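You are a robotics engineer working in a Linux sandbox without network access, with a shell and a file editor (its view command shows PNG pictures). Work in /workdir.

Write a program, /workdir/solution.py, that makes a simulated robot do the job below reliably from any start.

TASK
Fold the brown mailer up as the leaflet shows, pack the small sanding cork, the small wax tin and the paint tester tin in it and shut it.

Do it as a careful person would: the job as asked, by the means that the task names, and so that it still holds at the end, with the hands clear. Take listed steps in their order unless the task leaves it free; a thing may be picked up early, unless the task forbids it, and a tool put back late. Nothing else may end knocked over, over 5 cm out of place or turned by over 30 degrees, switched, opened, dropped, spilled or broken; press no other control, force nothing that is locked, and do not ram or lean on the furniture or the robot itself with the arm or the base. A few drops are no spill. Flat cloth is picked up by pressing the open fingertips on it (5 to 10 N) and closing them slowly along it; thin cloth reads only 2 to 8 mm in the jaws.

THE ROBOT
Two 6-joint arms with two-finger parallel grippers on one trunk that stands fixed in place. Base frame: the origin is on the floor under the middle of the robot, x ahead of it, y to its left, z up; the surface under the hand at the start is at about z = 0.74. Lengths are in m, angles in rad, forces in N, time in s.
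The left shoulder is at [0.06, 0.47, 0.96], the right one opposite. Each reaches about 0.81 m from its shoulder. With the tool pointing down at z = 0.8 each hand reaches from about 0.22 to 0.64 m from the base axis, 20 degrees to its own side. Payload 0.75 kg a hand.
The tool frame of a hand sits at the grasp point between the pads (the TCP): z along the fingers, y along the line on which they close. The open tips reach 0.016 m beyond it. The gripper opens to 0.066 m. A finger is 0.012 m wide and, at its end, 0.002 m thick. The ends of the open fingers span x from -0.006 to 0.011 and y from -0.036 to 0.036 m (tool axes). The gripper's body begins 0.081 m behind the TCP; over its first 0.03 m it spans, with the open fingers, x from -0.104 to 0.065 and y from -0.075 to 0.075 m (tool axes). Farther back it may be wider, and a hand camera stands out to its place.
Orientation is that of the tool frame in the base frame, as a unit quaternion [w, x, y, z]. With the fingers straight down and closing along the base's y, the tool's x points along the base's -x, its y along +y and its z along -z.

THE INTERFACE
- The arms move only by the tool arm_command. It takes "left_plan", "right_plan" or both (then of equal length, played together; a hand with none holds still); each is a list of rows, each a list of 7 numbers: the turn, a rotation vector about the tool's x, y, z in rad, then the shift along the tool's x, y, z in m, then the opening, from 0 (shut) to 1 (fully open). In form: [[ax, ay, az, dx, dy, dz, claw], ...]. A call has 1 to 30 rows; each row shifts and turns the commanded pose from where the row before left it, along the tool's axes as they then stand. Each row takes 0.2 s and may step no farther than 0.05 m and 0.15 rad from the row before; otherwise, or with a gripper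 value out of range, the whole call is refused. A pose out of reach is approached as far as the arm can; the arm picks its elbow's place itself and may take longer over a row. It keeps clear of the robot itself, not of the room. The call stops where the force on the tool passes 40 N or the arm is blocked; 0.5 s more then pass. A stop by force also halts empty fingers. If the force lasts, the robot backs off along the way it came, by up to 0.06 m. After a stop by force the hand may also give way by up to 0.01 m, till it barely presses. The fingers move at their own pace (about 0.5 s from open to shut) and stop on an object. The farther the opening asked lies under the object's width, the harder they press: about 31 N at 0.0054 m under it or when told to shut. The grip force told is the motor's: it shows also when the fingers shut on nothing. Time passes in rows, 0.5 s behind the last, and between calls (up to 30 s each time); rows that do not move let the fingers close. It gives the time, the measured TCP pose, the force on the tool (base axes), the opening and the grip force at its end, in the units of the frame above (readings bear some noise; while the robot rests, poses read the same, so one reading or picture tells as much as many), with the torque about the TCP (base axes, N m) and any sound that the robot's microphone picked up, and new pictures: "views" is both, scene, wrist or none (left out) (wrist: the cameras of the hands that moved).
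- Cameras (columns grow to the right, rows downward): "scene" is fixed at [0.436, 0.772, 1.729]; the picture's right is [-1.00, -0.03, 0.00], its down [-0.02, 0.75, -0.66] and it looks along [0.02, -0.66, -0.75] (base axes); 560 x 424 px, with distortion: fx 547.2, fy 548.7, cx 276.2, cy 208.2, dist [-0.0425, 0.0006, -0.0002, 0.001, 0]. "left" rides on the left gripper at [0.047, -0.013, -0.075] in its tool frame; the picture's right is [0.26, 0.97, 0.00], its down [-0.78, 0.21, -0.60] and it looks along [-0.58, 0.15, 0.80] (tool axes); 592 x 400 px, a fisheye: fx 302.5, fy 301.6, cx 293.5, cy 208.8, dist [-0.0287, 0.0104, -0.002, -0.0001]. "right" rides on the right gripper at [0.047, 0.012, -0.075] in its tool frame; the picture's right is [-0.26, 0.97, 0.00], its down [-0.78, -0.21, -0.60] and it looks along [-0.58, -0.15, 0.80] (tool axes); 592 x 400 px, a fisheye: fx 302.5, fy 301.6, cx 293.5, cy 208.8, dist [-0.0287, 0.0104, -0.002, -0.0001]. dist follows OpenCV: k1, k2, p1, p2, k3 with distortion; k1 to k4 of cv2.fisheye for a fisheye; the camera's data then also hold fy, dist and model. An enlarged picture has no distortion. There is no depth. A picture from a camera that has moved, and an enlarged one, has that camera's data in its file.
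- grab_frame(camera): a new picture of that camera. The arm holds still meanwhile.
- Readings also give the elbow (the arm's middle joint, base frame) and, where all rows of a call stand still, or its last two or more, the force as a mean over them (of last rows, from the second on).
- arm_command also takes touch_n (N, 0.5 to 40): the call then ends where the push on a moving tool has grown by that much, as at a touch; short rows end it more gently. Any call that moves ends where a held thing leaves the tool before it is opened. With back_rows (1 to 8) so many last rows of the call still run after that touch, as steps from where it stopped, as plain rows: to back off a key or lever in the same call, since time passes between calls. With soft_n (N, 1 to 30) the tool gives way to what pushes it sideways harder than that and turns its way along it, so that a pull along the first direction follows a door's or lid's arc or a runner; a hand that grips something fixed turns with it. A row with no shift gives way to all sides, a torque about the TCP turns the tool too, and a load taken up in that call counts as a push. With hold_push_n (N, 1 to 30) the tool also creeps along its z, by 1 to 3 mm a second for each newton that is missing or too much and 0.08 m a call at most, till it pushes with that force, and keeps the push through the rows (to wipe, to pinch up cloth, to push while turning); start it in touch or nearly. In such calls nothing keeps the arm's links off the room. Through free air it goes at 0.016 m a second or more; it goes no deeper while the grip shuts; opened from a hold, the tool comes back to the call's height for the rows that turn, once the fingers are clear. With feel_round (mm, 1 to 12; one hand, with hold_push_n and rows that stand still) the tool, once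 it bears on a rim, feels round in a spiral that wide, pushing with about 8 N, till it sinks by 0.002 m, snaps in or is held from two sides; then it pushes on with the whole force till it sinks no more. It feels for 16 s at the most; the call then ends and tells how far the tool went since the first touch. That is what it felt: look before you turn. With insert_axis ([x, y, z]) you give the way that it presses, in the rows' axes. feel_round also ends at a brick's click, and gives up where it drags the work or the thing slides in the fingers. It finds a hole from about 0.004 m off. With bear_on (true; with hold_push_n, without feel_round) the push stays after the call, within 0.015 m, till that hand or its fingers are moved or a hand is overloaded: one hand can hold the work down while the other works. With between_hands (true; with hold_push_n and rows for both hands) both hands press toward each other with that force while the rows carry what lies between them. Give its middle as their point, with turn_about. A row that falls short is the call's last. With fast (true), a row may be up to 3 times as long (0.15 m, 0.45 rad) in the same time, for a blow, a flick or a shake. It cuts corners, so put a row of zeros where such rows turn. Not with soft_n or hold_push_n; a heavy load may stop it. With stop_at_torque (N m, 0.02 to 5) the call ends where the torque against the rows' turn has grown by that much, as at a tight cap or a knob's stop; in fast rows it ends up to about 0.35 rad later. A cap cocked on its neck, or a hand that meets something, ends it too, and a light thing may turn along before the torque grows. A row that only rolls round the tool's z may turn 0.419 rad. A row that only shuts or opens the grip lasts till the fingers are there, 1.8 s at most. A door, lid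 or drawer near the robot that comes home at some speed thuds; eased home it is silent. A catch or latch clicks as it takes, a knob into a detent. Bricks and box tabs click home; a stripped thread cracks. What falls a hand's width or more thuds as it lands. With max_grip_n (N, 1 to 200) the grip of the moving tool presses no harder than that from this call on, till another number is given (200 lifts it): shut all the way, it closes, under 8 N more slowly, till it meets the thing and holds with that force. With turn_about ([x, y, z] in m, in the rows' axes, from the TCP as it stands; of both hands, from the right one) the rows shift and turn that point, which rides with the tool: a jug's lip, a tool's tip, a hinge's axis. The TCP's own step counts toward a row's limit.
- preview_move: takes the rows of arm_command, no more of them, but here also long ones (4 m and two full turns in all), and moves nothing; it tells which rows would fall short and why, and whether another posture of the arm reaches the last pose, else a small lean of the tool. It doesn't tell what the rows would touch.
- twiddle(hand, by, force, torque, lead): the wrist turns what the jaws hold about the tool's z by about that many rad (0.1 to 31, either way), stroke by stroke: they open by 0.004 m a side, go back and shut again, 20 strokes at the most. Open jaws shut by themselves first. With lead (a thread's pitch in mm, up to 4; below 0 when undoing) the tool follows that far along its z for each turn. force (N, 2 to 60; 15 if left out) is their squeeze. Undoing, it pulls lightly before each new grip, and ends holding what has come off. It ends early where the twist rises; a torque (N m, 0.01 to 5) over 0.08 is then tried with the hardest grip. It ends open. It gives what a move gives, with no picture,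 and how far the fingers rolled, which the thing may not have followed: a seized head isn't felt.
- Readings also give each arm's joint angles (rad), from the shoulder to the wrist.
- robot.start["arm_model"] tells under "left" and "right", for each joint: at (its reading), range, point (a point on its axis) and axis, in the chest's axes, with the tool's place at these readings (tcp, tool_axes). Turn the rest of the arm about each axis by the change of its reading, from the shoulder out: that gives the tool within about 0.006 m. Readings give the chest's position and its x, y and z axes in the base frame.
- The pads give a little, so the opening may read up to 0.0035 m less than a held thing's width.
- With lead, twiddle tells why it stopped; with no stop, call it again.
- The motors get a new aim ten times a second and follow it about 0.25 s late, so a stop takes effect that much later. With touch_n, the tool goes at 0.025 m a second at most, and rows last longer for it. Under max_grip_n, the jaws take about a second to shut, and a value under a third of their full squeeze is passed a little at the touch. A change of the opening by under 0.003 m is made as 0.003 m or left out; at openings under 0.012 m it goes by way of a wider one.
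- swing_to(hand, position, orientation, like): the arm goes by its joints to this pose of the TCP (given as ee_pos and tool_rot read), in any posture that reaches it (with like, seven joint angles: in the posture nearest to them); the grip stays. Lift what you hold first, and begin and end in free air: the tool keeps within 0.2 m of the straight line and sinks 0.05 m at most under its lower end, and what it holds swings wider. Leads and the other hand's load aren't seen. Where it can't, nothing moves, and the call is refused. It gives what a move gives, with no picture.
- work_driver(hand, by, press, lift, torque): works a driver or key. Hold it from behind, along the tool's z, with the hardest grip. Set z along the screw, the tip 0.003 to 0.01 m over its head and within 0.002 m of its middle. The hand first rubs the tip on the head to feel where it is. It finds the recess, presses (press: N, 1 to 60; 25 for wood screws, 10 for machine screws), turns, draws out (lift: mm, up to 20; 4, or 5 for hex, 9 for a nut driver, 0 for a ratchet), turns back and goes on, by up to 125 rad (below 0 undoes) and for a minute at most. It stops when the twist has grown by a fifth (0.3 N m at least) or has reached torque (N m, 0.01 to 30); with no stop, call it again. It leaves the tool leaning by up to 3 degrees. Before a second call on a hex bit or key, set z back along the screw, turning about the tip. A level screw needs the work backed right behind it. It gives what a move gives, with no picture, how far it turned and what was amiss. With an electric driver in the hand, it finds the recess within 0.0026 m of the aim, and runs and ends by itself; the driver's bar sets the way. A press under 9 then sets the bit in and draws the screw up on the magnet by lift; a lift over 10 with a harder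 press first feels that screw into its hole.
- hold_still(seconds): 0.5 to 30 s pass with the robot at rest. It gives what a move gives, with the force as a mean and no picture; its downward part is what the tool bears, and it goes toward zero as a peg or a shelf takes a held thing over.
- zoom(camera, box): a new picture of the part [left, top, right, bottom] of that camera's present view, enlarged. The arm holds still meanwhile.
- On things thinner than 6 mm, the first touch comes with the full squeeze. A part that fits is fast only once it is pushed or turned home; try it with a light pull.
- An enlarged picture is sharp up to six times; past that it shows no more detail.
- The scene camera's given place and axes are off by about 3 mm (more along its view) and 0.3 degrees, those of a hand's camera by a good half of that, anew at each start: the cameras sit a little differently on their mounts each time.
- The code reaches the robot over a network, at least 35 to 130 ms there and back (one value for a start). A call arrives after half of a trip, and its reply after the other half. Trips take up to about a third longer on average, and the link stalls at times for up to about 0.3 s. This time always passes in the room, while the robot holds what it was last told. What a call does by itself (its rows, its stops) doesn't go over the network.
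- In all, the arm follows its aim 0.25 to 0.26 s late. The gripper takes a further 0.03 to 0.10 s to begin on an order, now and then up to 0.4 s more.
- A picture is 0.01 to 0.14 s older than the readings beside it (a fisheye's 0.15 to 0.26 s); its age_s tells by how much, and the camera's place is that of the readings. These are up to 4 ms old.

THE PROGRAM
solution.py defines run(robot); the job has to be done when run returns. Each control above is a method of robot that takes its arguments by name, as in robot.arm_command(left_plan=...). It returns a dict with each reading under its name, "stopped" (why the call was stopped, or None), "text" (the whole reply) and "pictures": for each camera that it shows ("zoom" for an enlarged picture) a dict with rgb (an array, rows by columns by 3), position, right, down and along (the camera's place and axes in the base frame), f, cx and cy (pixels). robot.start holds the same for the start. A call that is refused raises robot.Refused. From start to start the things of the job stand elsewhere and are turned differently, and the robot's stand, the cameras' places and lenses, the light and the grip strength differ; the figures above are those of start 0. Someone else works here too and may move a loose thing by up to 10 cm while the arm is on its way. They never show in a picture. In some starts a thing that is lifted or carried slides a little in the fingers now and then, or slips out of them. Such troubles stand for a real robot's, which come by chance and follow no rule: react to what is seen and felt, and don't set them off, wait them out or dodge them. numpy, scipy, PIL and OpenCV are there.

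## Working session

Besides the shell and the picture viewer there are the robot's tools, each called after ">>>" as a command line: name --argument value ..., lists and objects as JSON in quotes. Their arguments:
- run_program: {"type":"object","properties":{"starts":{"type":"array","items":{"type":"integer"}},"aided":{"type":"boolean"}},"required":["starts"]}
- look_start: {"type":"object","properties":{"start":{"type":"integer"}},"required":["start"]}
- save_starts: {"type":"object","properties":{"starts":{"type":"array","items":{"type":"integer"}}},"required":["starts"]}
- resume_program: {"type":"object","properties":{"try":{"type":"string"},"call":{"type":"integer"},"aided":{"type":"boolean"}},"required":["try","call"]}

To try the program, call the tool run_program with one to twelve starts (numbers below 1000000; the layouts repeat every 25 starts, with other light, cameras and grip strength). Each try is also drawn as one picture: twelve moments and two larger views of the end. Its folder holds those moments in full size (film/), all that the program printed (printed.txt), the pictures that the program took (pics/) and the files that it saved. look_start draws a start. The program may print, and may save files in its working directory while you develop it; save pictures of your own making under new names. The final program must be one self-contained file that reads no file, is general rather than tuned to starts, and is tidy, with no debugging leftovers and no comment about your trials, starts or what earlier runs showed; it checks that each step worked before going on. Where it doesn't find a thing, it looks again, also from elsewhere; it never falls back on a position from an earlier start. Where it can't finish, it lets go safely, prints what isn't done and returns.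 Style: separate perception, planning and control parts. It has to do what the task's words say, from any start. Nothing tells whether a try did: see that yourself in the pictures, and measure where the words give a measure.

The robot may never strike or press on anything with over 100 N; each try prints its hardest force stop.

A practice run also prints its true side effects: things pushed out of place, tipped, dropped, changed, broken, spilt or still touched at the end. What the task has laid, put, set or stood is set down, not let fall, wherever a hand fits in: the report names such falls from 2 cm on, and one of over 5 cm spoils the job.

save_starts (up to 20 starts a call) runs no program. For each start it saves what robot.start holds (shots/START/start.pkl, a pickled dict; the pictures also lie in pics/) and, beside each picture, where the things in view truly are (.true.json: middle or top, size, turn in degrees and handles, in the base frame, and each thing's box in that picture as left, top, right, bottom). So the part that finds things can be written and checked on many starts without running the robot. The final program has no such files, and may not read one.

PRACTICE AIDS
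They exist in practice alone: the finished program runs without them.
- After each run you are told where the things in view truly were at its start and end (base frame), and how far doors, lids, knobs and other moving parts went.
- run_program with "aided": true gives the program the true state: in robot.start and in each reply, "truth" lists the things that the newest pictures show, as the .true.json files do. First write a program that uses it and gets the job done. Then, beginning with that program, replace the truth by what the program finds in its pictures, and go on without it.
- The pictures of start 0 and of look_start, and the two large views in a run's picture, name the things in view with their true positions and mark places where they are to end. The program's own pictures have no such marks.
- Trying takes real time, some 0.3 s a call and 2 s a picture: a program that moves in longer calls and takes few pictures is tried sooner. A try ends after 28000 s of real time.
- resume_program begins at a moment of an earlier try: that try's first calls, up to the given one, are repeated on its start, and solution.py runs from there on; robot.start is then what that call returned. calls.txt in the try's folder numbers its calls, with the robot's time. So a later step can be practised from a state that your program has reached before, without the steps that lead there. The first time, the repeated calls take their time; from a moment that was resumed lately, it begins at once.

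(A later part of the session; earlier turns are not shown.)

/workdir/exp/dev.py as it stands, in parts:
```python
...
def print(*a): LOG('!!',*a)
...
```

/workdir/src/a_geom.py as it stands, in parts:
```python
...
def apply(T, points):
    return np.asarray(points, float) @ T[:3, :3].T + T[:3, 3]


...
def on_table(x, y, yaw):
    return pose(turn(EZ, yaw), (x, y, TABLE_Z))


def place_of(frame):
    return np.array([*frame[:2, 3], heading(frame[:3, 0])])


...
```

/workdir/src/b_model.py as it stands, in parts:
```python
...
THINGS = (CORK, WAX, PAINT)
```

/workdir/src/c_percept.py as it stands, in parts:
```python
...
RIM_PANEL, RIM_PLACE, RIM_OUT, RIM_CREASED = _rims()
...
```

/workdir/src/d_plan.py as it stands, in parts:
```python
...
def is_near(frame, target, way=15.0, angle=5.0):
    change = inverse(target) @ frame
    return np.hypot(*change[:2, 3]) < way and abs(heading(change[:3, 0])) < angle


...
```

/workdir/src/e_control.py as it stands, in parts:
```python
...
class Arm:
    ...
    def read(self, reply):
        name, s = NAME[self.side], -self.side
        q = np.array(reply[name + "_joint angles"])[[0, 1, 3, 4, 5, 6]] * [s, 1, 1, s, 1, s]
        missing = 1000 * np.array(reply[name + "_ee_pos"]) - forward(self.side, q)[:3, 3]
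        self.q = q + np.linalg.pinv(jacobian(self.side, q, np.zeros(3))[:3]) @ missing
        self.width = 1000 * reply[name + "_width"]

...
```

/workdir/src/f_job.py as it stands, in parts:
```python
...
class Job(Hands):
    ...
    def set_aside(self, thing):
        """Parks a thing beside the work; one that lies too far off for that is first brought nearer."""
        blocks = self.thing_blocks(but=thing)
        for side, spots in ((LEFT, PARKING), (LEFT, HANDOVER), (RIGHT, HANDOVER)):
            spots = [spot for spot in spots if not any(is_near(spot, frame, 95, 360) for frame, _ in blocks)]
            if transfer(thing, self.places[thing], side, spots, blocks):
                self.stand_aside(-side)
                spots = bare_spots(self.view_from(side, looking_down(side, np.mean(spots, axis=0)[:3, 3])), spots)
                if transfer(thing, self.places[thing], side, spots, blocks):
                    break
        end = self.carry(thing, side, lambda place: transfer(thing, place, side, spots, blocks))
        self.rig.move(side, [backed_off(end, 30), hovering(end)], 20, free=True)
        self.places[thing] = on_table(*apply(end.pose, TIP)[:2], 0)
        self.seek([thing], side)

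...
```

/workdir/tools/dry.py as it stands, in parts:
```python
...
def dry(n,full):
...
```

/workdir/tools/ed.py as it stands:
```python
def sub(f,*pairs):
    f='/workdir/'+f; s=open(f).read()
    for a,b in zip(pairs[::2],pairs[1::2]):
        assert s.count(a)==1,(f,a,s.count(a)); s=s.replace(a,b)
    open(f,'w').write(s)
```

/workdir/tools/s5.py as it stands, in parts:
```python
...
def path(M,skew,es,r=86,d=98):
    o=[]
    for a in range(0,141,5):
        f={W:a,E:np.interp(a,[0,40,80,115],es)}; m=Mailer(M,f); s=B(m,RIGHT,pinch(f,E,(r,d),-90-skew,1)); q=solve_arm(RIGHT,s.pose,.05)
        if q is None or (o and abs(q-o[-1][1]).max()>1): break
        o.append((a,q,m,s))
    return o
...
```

View /workdir/view/a.png

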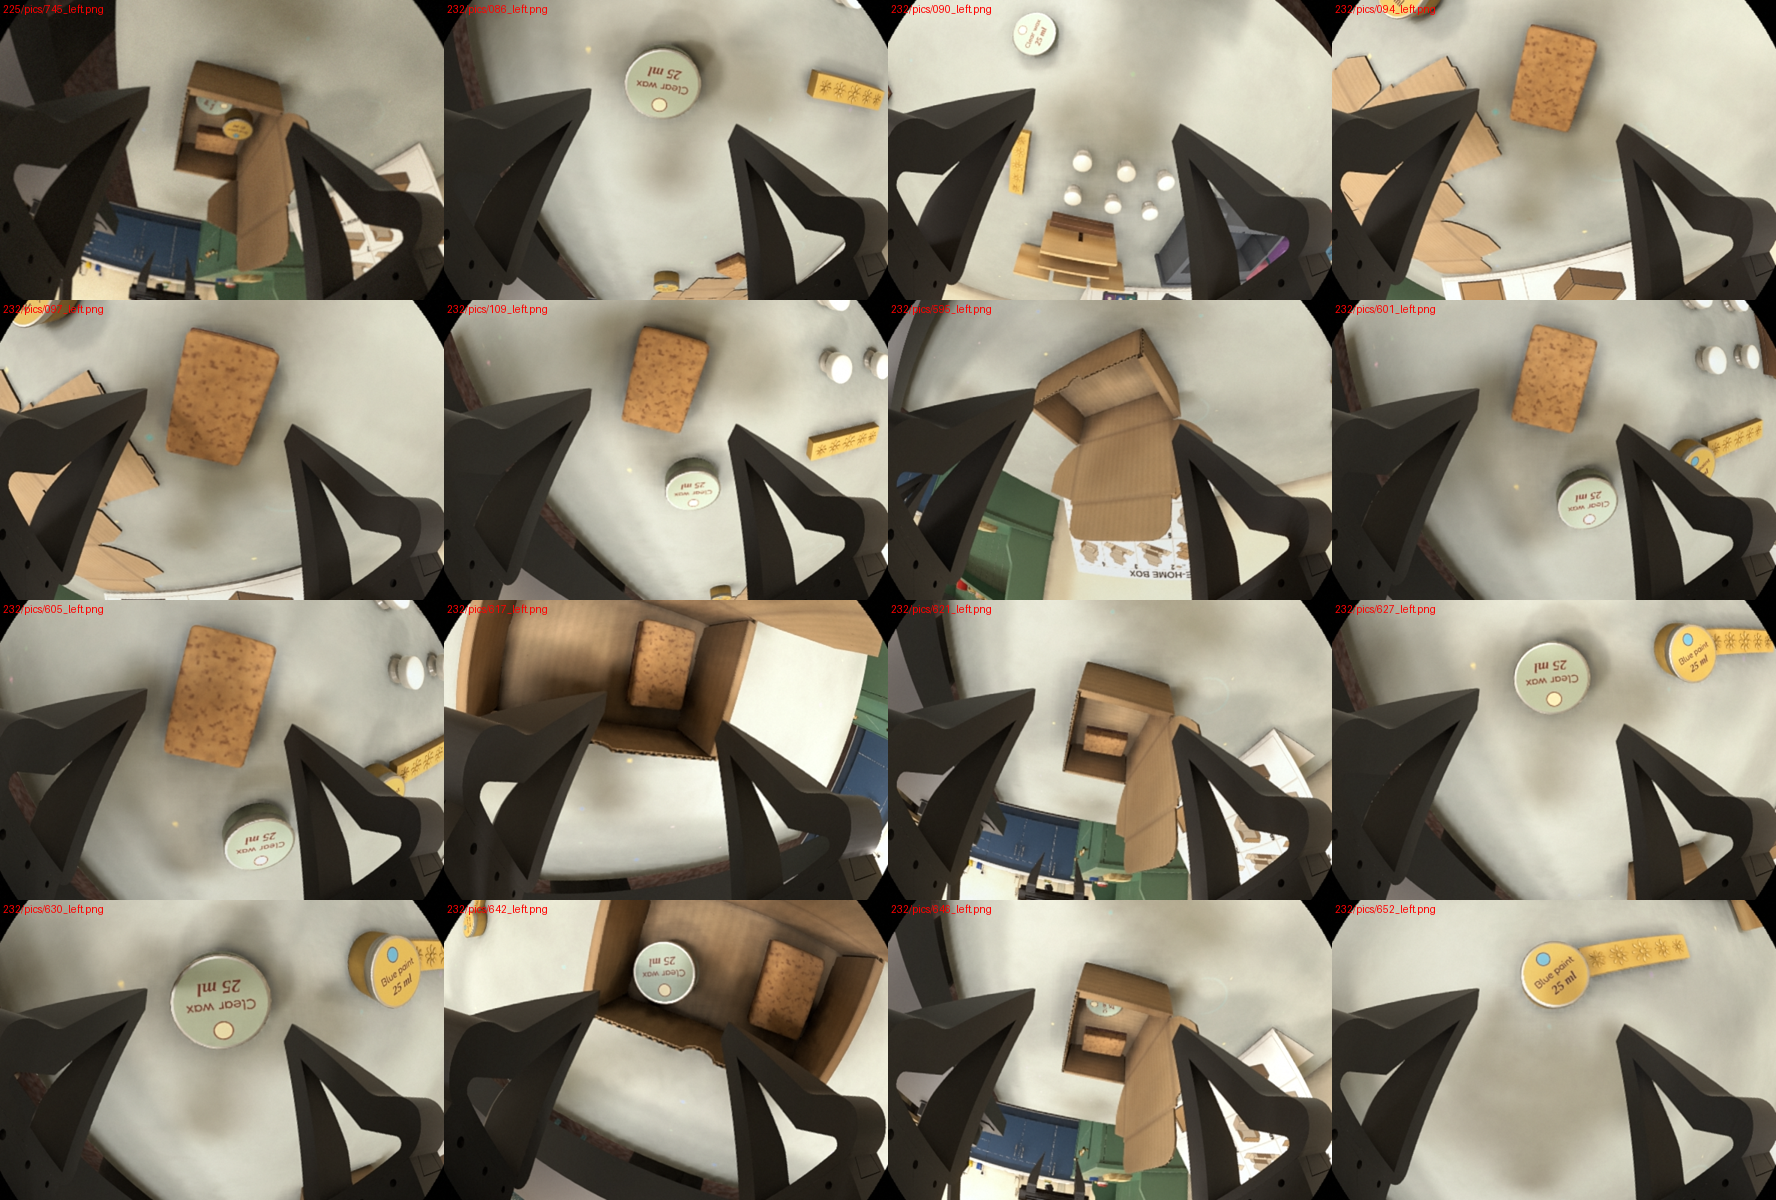

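```bash
cd /workdir; python3 - <<'E'
import sys; sys.path.insert(0,'tools')
from ed import sub
sub('src/f_job.py',"is_near(spot, frame, 95, 360)","is_near(spot, frame, 90, 360)")
E
cat > tools/dryrand.py <<'E'
__name__='x'
exec(open('/workdir/tools/dry.py').read())
real=[truth(n) for n in range(25)]
if sys.argv[1]=='show':
    print(np.array([place_of(m) for m,_ in real]).round().astype(int).tolist())
    P=np.array([place_of(p) for _,P in real for p in P.values()]); print(P.min(0),P.max(0),np.hypot(P[:,0],P[:,1]).max(), max(min(np.hypot(p[0]-60,p[1]-470),np.hypot(p[0]-60,p[1]+470)) for p in P)); sys.exit()
for seed in range(int(sys.argv[1]),int(sys.argv[2])):
    r=np.random.default_rng(seed)
    while True:
        M=on_table(r.uniform(230,520),r.uniform(-340,20),r.normal(-15,25) if r.random()<.5 else r.uniform(-180,180))
        pts=apply(M,RIM_PLACE)
        if pts[:,0].max()<760 and pts[:,0].min()>110: break
    P={}
    for t in THINGS:
        while True:
            p=on_table(r.uniform(275,640),r.uniform(-130,340),r.uniform(-180,180))
            if np.hypot(*p[:2,3])<660 and all(np.linalg.norm(p[:3,3]-q[:3,3])>80 for q in P.values()) and np.linalg.norm(p[:3,3]-M[:3,3])>150: break
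        P[t]=p
    truth=lambda n:(M,dict(P))
    print('seed',seed,place_of(M).round().astype(int),[place_of(p).round().astype(int).tolist() for p in P.values()],end=' ')
    try: dry(seed%25,False)
    except Exception: print('CRASH',traceback.format_exc()[-400:])
E
python3 tools/dryrand.py show; (timeout 500 python3 tools/dryrand.py 0 110 > /tmp/r1.txt & timeout 500 python3 tools/dryrand.py 110 220 > /tmp/r2.txt; wait); cat /tmp/r1.txt /tmp/r2.txt | grep -c seed; cat /tmp/r1.txt /tmp/r2.txt | grep "FAIL\|CRASH\|While" | cut -c1-220 | uniq | head -60
```

```text
[[346, -193, 5], [375, -88, -54], [301, -124, 25], [398, -101, -26], [493, -242, -33], [327, -82, -11], [355, -141, -10], [406, -163, -11], [234, -98, 1], [330, -315, 23], [355, -33, -33], [326, -136, 18], [306, -81, 1], [339, -198, -21], [382, -235, -15], [259, -7, -12], [372, 6, -33], [343, -159, 30], [391, -201, -24], [297, -59, 0], [399, -178, -38], [415, -153, -85], [339, -79, 39], [448, -99, -138], [424, -118, -92]]
[ 277. -106. -175.] [631. 331. 178.] 656.7815466348001 702.3688489675493
220
seed 3 [ 257 -184  -21] [[543, -77, -39], [464, 72, 31], [544, 319, -78]] While trying to set the sanding cork aside: there is no way to carry the sanding cork from where it lies.
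While trying to set the sanding cork aside: there is no way to carry the sanding cork from where it lies.
FAIL Unfinished('could not set the sanding cork aside')
seed 10 [ 507 -265 -126] [[462, -66, 68], [582, 70, 164], [550, 259, 156]] FAIL Unfinished('could not bring the mailer into place')
seed 16 [ 394 -185   11] [[587, -109, 109], [342, 197, -124], [527, 321, 175]] While trying to set the sanding cork aside: there is no way to carry the sanding cork from where it lies.
While trying to set the sanding cork aside: there is no way to carry the sanding cork from where it lies.
FAIL Unfinished('could not set the sanding cork aside')
seed 18 [346 -82 -43] [[629, 135, 52], [486, 93, -136], [389, 216, 147]] While trying to set the sanding cork aside: there is no way to carry the sanding cork from where it lies.
While trying to set the sanding cork aside: there is no way to carry the sanding cork from where it lies.
FAIL Unfinished('could not set the sanding cork aside')
seed 31 [ 426 -326   -8] [[632, 12, 33], [430, -81, -77], [602, 113, 49]] While trying to set the sanding cork aside: there is no way to carry the sanding cork from where it lies.
While trying to set the sanding cork aside: there is no way to carry the sanding cork from where it lies.
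FAIL Unfinished('could not set the sanding cork aside')
seed 38 [ 371 -250   48] [[615, -111, 121], [456, 76, -6], [324, -95, 85]] While trying to set the sanding cork aside: there is no way to carry the sanding cork from where it lies.
While trying to set the sanding cork aside: there is no way to carry the sanding cork from where it lies.
FAIL Unfinished('could not set the sanding cork aside')
seed 47 [445 -69 -64] [[628, 21, -108], [588, 111, -115], [549, 243, 19]] While trying to set the sanding cork aside: there is no way to carry the sanding cork from where it lies.
While trying to set the sanding cork aside: there is no way to carry the sanding cork from where it lies.
FAIL Unfinished('could not set the sanding cork aside')
seed 58 [320 -23 -50] [[584, -64, -70], [470, -3, 162], [594, 92, 116]] While trying to set the sanding cork aside: there is no way to carry the sanding cork from where it lies.
While trying to set the sanding cork aside: there is no way to carry the sanding cork from where it lies.
FAIL Unfinished('could not set the sanding cork aside')
seed 75 [501 -69 161] [[583, 59, 60], [403, 71, -116], [308, 263, -116]] While trying to set the sanding cork aside: there is no way to carry the sanding cork from where it lies.
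While trying to set the sanding cork aside: there is no way to carry the sanding cork from where it lies.
FAIL Unfinished('could not set the sanding cork aside')
seed 78 [351 -11 121] [[411, 138, -43], [585, -13, 77], [534, 278, -96]] FAIL Unfinished('could not bring the mailer into place')
seed 79 [ 497 -314 -167] [[307, -71, -8], [412, -81, 44], [462, 161, -140]] FAIL Unfinished('could not bring the mailer into place')
seed 94 [319  10  -6] [[594, -64, -10], [327, 303, 2], [465, 103, 72]] While trying to set the sanding cork aside: there is no way to carry the sanding cork from where it lies.
While trying to set the sanding cork aside: there is no way to carry the sanding cork from where it lies.
FAIL Unfinished('could not set the sanding cork aside')
seed 100 [ 472 -125   -1] [[630, 150, 104], [633, 4, 47], [487, 152, 13]] While trying to set the wax tin aside: there is no way to carry the wax tin from where it lies.
While trying to set the wax tin aside: there is no way to carry the wax tin from where it lies.
FAIL Unfinished('could not set the wax tin aside')
seed 102 [ 429 -173   23] [[638, -16, -141], [401, 236, 14], [334, 147, 81]] While trying to set the sanding cork aside: there is no way to carry the sanding cork from where it lies.
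While trying to set the sanding cork aside: there is no way to carry the sanding cork from where it lies.
FAIL Unfinished('could not set the sanding cork aside')
seed 103 [ 321 -259  -45] [[588, -81, -76], [516, 200, -22], [625, 15, -140]] While trying to set the sanding cork aside: there is no way to carry the sanding cork from where it lies.
While trying to set the sanding cork aside: there is no way to carry the sanding cork from where it lies.
FAIL Unfinished('could not set the sanding cork aside')
seed 106 [ 515 -325   55] [[627, -65, -63], [345, 21, -160], [507, -98, 171]] While trying to set the sanding cork aside: there is no way to carry the sanding cork from where it lies.
While trying to set the sanding cork aside: there is no way to carry the sanding cork from where it lies.
FAIL Unfinished('could not set the sanding cork aside')
seed 107 [ 418 -168   85] [[636, -51, 114], [359, -26, -165], [314, 205, 172]] While trying to set the sanding cork aside: there is no way to carry the sanding cork from where it lies.
While trying to set the sanding cork aside: there is no way to carry the sanding cork from where it lies.
FAIL Unfinished('could not set the sanding cork aside')
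seed 108 [ 478 -112  -45] [[601, 77, 43], [469, 131, -32], [320, 340, -113]] While trying to set the sanding cork aside: there is no way to carry the sanding cork from where it lies.
While trying to set the sanding cork aside: there is no way to carry the sanding cork from where it lies.
FAIL Unfinished('could not set the sanding cork aside')
seed 126 [ 384 -295 -143] [[313, 96, -116], [381, -76, 81], [448, 203, -60]] FAIL Unfinished('could not bring the mailer into place')
seed 129 [455 -55 -51] [[610, 5, -110], [627, -108, 48], [616, 222, 103]] While trying to set the sanding cork aside: there is no way to carry the sanding cork from where it lies.
While trying to set the sanding cork aside: there is no way to carry the sanding cork from where it lies.
FAIL Unfinished('could not set the sanding cork aside')
seed 131 [ 417 -124 -126] [[305, 333, 141], [486, 168, 137], [562, 198, 80]] FAIL Unfinished('could not bring the mailer into place')
seed 132 [ 472 -120  159] [[629, 7, 175], [350, 317, -178], [552, 160, -98]] While trying to set the sanding cork aside: there is no way to carry the sanding cork from where it lies.
While trying to set the sanding cork aside: there is no way to carry the sanding cork from where it lies.
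FAIL Unfinished('could not set the sanding cork aside')
seed 135 [ 389 -239  175] [[357, -43, 147], [459, 279, 32], [478, -53, -140]] FAIL Unfinished('could not bring the mailer into place')
seed 138 [396 -57 158] [[590, 148, 54], [399, 133, -106], [384, 254, 91]] FAIL Unfinished('could not bring the mailer into place')
seed 139 [ 351 -132  -38] [[622, -89, 97], [359, 279, 93], [514, 331, -146]] While trying to set the sanding cork aside: there is no way to carry the sanding cork from where it lies.
While trying to set the sanding cork aside: there is no way to carry the sanding cork from where it lies.<string>:31: RuntimeWarning: invalid value encountered in arccos
```

```bash
cd /workdir && ls && cat old/src_082/*.py | diff - solution.py && echo same && cat src/*.py | diff - solution.py; wc -l src/*.py
```

```text
exp
last.sh
mk.sh
old
pics
runs
shots
solution.py
src
start0
tools
view
same
1996c1996
<             spots = [spot for spot in spots if not any(is_near(spot, frame, 90, 360) for frame, _ in blocks)]
---
>             spots = [spot for spot in spots if not any(is_near(spot, frame, 95, 360) for frame, _ in blocks)]
   243 src/a_geom.py
   159 src/b_model.py
   482 src/c_percept.py
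   479 src/d_plan.py
   114 src/d_room.py
   218 src/e_control.py
   532 src/f_job.py
  2227 total
```

```bash
cd /workdir && cat src/a_geom.py src/b_model.py
```

```text
"""Folds the brown mailer as its leaflet shows, packs the cork and the two tins in it, and shuts it.

The file has five parts: geometry and a model of the mailer; perception, which fits that model to the
pictures; planning, which makes the hands' strokes; control, which makes the soft arms follow them;
and the job, which looks after each step whether it has worked and repeats it if not.
"""

import re
from functools import cached_property
from itertools import product
from typing import NamedTuple

import cv2
import numpy as np
from scipy.ndimage import map_coordinates
from scipy.optimize import least_squares
from scipy.spatial import ConvexHull
from scipy.spatial.distance import cdist
from scipy.spatial.transform import Rotation

# ======================================================================================
# Geometry and kinematics. Lengths are in mm, joint angles in rad, other angles in degrees.
# ======================================================================================

LEFT, RIGHT = 1, -1
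SIDES = (LEFT, RIGHT)
NAME = {LEFT: "left", RIGHT: "right"}
TABLE_Z = 740.0
EX, EY, EZ = np.eye(3)

UPPER_ARM = np.array([59.55, 0.0, 300.0])
FOREARM, HAND_LENGTH = 300.0, 199.8
JOINT_LOW = np.array([-3.0, -1.78, 0.45, -3.0, 0.1, -3.02])  # elbow and wrist keep to one side of straight
JOINT_HIGH = np.array([3.0, 1.19, 2.95, 3.0, 2.15, 3.02])
TIP = np.array([3.0, 0.0, 16.0])  # middle of the shut fingertips in the tool frame
FULL_OPENING = 66.0


def unit(v):
    v = np.asarray(v, float)
    return v / (np.linalg.norm(v, axis=-1, keepdims=True) + 1e-12)


def sind(a):
    return np.sin(np.radians(a))


def cosd(a):
    return np.cos(np.radians(a))


def wrap(a):
    return (a + 180.0) % 360.0 - 180.0


def heading(v):
    return np.degrees(np.arctan2(v[1], v[0]))


def turn(axis, degrees):
    return cv2.Rodrigues(np.radians(degrees) * unit(axis))[0]


def rotvec(R):
    return Rotation.from_matrix(R).as_rotvec()


def pose(R=None, p=(0, 0, 0)):
    T = np.eye(4)
    if R is not None:
        T[:3, :3] = R
    T[:3, 3] = p
    return T


def inverse(T):
    return pose(T[:3, :3].T, -T[:3, :3].T @ T[:3, 3])


def apply(T, points):
    return np.asarray(points, float) @ T[:3, :3].T + T[:3, 3]


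def turn_about(point, axis, degrees):
    R = turn(axis, degrees)
    return pose(R, point - R @ point)


def shifted(T, by):
    return pose(p=by) @ T


def nudge(x):
    """The pose for a small shift (mm) and turn (rad), given as six numbers."""
    return pose(cv2.Rodrigues(np.array(x[3:6], float))[0], x[:3])


def as_nudge(T):
    return np.r_[T[:3, 3], rotvec(T[:3, :3])]


def on_table(x, y, yaw):
    return pose(turn(EZ, yaw), (x, y, TABLE_Z))


def place_of(frame):
    return np.array([*frame[:2, 3], heading(frame[:3, 0])])


def blend(A, B, s):
    """The pose a share s of the way from A to B; the fingertips go straight."""
    R = A[:3, :3] @ cv2.Rodrigues(s * rotvec(A[:3, :3].T @ B[:3, :3]))[0]
    return pose(R, (1 - s) * apply(A, TIP) + s * apply(B, TIP) - R @ TIP)


def _rz(a):
    c, s = np.cos(a), np.sin(a)
    return np.array([[c, -s, 0], [s, c, 0], [0, 0, 1.0]])


def _ry(a):
    c, s = np.cos(a), np.sin(a)
    return np.array([[c, 0, s], [0, 1.0, 0], [-s, 0, c]])


def shoulder(side):
    return np.array([60.0, 470.0 * side, 960.0])


def _links(side, q):
    """Joint axes, a point on each, and the tool pose. Both arms use the right arm's joint signs here."""
    upper = _rz(q[0]) @ _ry(q[1])
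    fore = upper @ _ry(q[2]) @ _rz(q[3])
    R = fore @ _ry(q[4]) @ _rz(q[5])
    elbow = shoulder(side) + upper @ UPPER_ARM
    wrist = elbow + FOREARM * fore[:, 2]
    axes = np.array([EZ, upper[:, 1], upper[:, 1], fore[:, 2], fore[:, 1], R[:, 2]])
    points = np.array([shoulder(side), shoulder(side), elbow, wrist, wrist, wrist])
    return axes, points, pose(R, wrist + HAND_LENGTH * R[:, 2])


def forward(side, q):
    return _links(side, q)[2]


def jacobian(side, q, point=TIP):
    """Shift of a point of the tool (first three rows) and turn of the tool, for each joint."""
    axes, points, T = _links(side, q)
    return np.hstack([np.cross(axes, apply(T, point) - points), axes]).T


def arm_angles(side, T):
    """Joint angles for a tool pose, heedless of their limits. For a pose beyond its reach the arm is stretched out."""
    w = T[:3, 3] - HAND_LENGTH * T[:3, 2] - shoulder(side)
    upper, kink = np.linalg.norm(UPPER_ARM), np.arctan2(UPPER_ARM[0], UPPER_ARM[2])
    bend = np.arccos(np.clip((w @ w - upper**2 - FOREARM**2) / (2 * upper * FOREARM), -1, 1))
    lean = np.arctan2(np.hypot(w[0], w[1]), w[2]) - np.arctan2(FOREARM * np.sin(bend), upper + FOREARM * np.cos(bend))
    waist = np.arctan2(w[1], w[0])
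    M = (_rz(waist) @ _ry(lean + bend)).T @ T[:3, :3]
    q = np.array([waist, lean - kink, bend + kink, np.arctan2(M[1, 2], M[0, 2]),
                  np.arccos(np.clip(M[2, 2], -1, 1)), np.arctan2(M[2, 1], -M[2, 0])])
    usual = side * np.array([0, 0, 0, -0.2, 0, 0.09])
    return usual + (q - usual + np.pi) % (2 * np.pi) - np.pi


def solve_arm(side, T, margin=0.0):
    """Joint angles for a tool pose; None if it is out of reach or within `margin` of a limit."""
    q = arm_angles(side, T)
    return q if np.all(q > JOINT_LOW + margin) and np.all(q < JOINT_HIGH - margin) else None


class Linkage(NamedTuple):
    """An arm as it truly is: its camera's pose on the hand, the errors of its joint readings, and that of its base."""

    side: int
    mount: np.ndarray
    offsets: np.ndarray = np.zeros(6)
    base: np.ndarray = np.eye(4)

    def tool(self, q):
        return self.base @ forward(self.side, q + self.offsets)

    def joints(self, T):
        """The readings for a tool pose. At the edge of its reach, the hand leans a little about its fingertips."""
        low, high = JOINT_LOW + (-self.offsets).clip(0), JOINT_HIGH - self.offsets.clip(0)
        q = arm_angles(self.side, inverse(self.base) @ T) - self.offsets
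        if np.all(q >= low) and np.all(q <= high):
            return q
        tips = pose(p=TIP)
        fit = least_squares(lambda q: as_nudge(inverse(T @ tips) @ self.tool(q) @ tips) * np.repeat([1, 10], 3),
                            q.clip(low + 1e-3, high - 1e-3), bounds=(low, high))
        if np.linalg.norm(fit.fun) > 2.5:
            raise Trouble(f"the {NAME[self.side]} hand cannot reach {np.round(T[:3, 3])}")
        return fit.x


class Step(NamedTuple):
    """A waypoint of a hand: its pose, its opening, and the force (N) that its fingertips exert."""

    pose: np.ndarray
    opening: float
    push: np.ndarray = np.zeros(3)

    def placed(self, frame):
        return Step(frame @ self.pose, self.opening, frame[:3, :3] @ self.push)

    def mirrored(self, side):
        """A step planned for the left hand, as the hand on `side` makes it."""
        S = np.diag([1.0, side, 1.0, 1.0])
        return Step(S @ self.pose @ S, self.opening, S[:3, :3] @ self.push)

    def moved(self, by):
        return Step(shifted(self.pose, by), self.opening)

    def pushing(self, push):
        return Step(self.pose, self.opening, np.asarray(push, float))

    def opened(self, opening):
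        return Step(self.pose, opening, self.push)

    @property
    def lowest(self):
        """The lowest corner of the fingertips."""
        ys = self.opening / 2 + np.array([0.0, 2.0])
        corners = apply(self.pose, [(x, y, TIP[2]) for x in (-2.5, 8.5) for y in (*ys, *-ys)])
        return corners[corners[:, 2].argmin()]

    def placed_like(self, other):
        """The same bearing, with the fingertips where the other step has them."""
        return self.moved(apply(other.pose, TIP) - apply(self.pose, TIP))

    def resting_at(self, level):
        return self.moved((level - self.lowest[2]) * EZ)

    def toward(self, other, s):
        return Step(blend(self.pose, other.pose, s), (1 - s) * self.opening + s * other.opening,
                    (1 - s) * self.push + s * other.push)


class Trouble(Exception):
    """A step could not be done."""


# ======================================================================================
# The mailer. Its frame lies on the table under the middle of the floor panel:
# x (u) runs toward the lid, y (v) to the left, z up. Panels are given as they lie flat.
# ======================================================================================

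CARD = 2.7
HALF_DEPTH, HALF_WIDTH, WALL = 54.0, 88.3, 58.0
EAR_END_V, INNER_V, INNER_END_V = 133.7, 153.2, 207.7
LID_U, TUCK_U = 112.0, 216.0


class Panel:
    """A stiff panel on a crease. `creased` lists the polygon's sides that are creases, not cuts."""

    def __init__(self, parent, hinge, outward, polygon, creased):
        self.parent = parent
        self.hinge = np.array([*hinge, CARD / 2])
        self.outward = np.array([*outward, 0.0])
        self.axis = np.cross(self.outward, EZ)
        self.polygon = np.array(polygon, float)
        self.creased = [i % len(polygon) for i in creased]

    def turned(self, angle):
        return turn_about(self.hinge, self.axis, angle)


def _both_halves(half):
    return half + [(u, -v) for u, v in half[::-1]]


def _build_panels():
    panels = {
        "floor": Panel(None, (0, 0), (1, 0), _both_halves([(-54, 88.3), (54, 88.3)]), [0, 1, 2, 3]),
        "front": Panel("floor", (-HALF_DEPTH, 0), (-1, 0),
                       _both_halves([(-54, 85), (-112, 85), (-112, 10.5), (-104.5, 7.4), (-101.5, 0.1)]), [0, -2, -1]),
        "back": Panel("floor", (HALF_DEPTH, 0), (1, 0), _both_halves([(54, 85), (112, 85)]), [0, 1, 2, 3]),
        "lid": Panel("back", (LID_U, 0), (1, 0), _both_halves([(112, 77), (216, 77)]), [0, 1, 2, 3]),
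        "tuck": Panel("lid", (TUCK_U, 0), (1, 0), _both_halves(
            [(216, 72.3), (246.7, 72.3), (254.4, 70.8), (260.8, 66.4), (265.2, 60), (266.7, 52.3)]), [-1]),
    }
    ear = [(57, 85), (57, 129.7), (61, 133.7), (93.7, 133.7), (108.2, 109.3), (109.2, 85)]
    wing = [(114, 77), (116, 87.3), (122.3, 97.3), (130.7, 107), (143, 116.7), (158, 125.3), (191.7, 125.3), (208.5, 77)]
    inner = [(50.7, 153.2), (48, 207.7), (39, 207.7), (37, 210.7), (20, 210.7), (18, 207.7)]
    for s in SIDES:
        for name, parent, polygon, creased in (
            ("front ear", "front", [(-u, v) for u, v in ear], [-1]),
            ("back ear", "back", ear, [-1]),
            ("outer", "floor", [(-55, 88.3), (-55, 146.4), (55, 146.4), (55, 88.3)], [1, 3]),
            ("top", ("outer", s), [(-51, 146.4), (-51, 153.2), (51, 153.2), (51, 146.4)], [1, 3]),
            ("inner", ("top", s), [(-u, v) for u, v in inner] + inner[::-1], [-1]),
            ("wing", "lid", wing, [-1]),
        ):
            panels[name, s] = Panel(parent, (0, s * polygon[0][1]), (0, s), [(u, s * v) for u, v in polygon], creased)
    return panels


PANELS = _build_panels()
BACK, FRONT = 1, -1
WALL_AT = {BACK: "back", FRONT: "front"}
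EAR_AT = {BACK: "back ear", FRONT: "front ear"}
ROLLED = {"outer": 89.6, "top": 82.0, "inner": 98.0, "front ear": 89.6, "back ear": 89.6}
SIDE_PANELS = ("outer", "top", "inner")

# Creases that hang on each other are told apart by trying the shapes in which they can come to rest.
USUAL_FOLDS = [{(name, side): angle for name, angle in zip(SIDE_PANELS, angles)} for side in SIDES
               for angles in ((0, 5, 5), (25, 12, 6), (49, 30, 8), (51, 43, 69), (65, 47, 50), (82, 45, 55), (90, 82, 98))]
USUAL_FOLDS += [{"lid": lid, "tuck": tuck} for lid, tuck in (
    (0, 0), (0, 52), (15, 55), (30, 58), (45, 62), (55, 45), (60, 70), (75, 90), (85, 60), (90, 90))]


def label(name):
    return name if isinstance(name, str) else f"{NAME[name[1]]} {name[0]}"


def hangs_on(name, other):
    return name is not None and (name == other or hangs_on(PANELS[name].parent, other))


def as_left(name, side):
    """What a panel is to the left hand, if it is `name` to the hand on `side`."""
    return name if isinstance(name, str) else (name[0], name[1] * side)


def kept(angle, seconds=1.0):
    """About where a crease comes to rest after it has been held at `angle`."""
    return np.interp(seconds, [1, 6, 20], [0.52, 0.62, 0.655]) * (angle - 12.5)


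class Mailer:
    """Where the mailer lies, how far each crease is folded, and which sides are locked by their tabs."""

    def __init__(self, frame, folds=None, locked=()):
        self.frame, self.locked = frame, locked
        self.folds = {name: 0.0 for name in PANELS} | (folds or {}) | self.locked_folds()

    def at(self, frame):
        return Mailer(frame, self.folds, self.locked)

    def folded(self, folds):
        return Mailer(self.frame, self.folds | folds, self.locked)

    def differs(self, folds):
        return max((abs(angle - self.folds[name]) for name, angle in folds.items()), default=0.0)

    def is_rolled(self, side):
        """An outer wall stays upright only while its inner wall, which is hard to see, is down in the box."""
        return self.folds["outer", side] > (80 if self.folds["top", side] + self.folds["inner", side] > 150 else 86)

    def locked_folds(self):
        walls = {"front": 89.6, "back": 89.6} if len(self.locked) == 2 else {}
        return {"floor": 0.0} | walls | {(name, side): angle for side in self.locked for name, angle in ROLLED.items()}

    def free_folds(self):
        return {name: angle for name, angle in self.folds.items() if name not in self.locked_folds()}

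    def folds_from(self, side):
        return {as_left(name, side): angle for name, angle in self.folds.items()}

    def placement(self, name):
        """Takes a point of a panel from the flat blank to the mailer's frame."""
        panel = PANELS[name]
        if panel.parent is None:
            return np.eye(4)
        return self.placement(panel.parent) @ panel.turned(self.folds[name])

    def placements(self):
        """For each panel, the pose that takes its points from the flat blank to the base frame."""
        placed = {None: self.frame}
        for name, panel in PANELS.items():
            placed[name] = placed[panel.parent] @ panel.turned(self.folds[name]) if self.folds[name] else placed[panel.parent]
        return np.array([placed[name] for name in PANELS])


class Thing(NamedTuple):
    """A thing to pack. Its frame lies under its middle; the jaws close along its y, across `width`.

    Its top's colour, against the table's, is given by two ranges: of log(red / blue), and of how much
    log(red / green) exceeds a third of that.
    """

    name: str
    length: float
    width: float
    height: float
    is_round: bool
    brownness: tuple
    redness: tuple

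    @property
    def radius(self):
        return self.width / 2 if self.is_round else np.hypot(self.length, self.width) / 2


CORK = Thing("sanding cork", 68.0, 44.0, 19.0, False, (0.47, 1.2), (0.01, 0.2))
WAX = Thing("wax tin", 50.0, 50.0, 20.0, True, (-0.1, 0.3), (-0.12, -0.012))
PAINT = Thing("paint tester tin", 44.0, 44.0, 26.0, True, (0.4, 1.4), (-0.2, -0.005))
THINGS = (CORK, WAX, PAINT)
```

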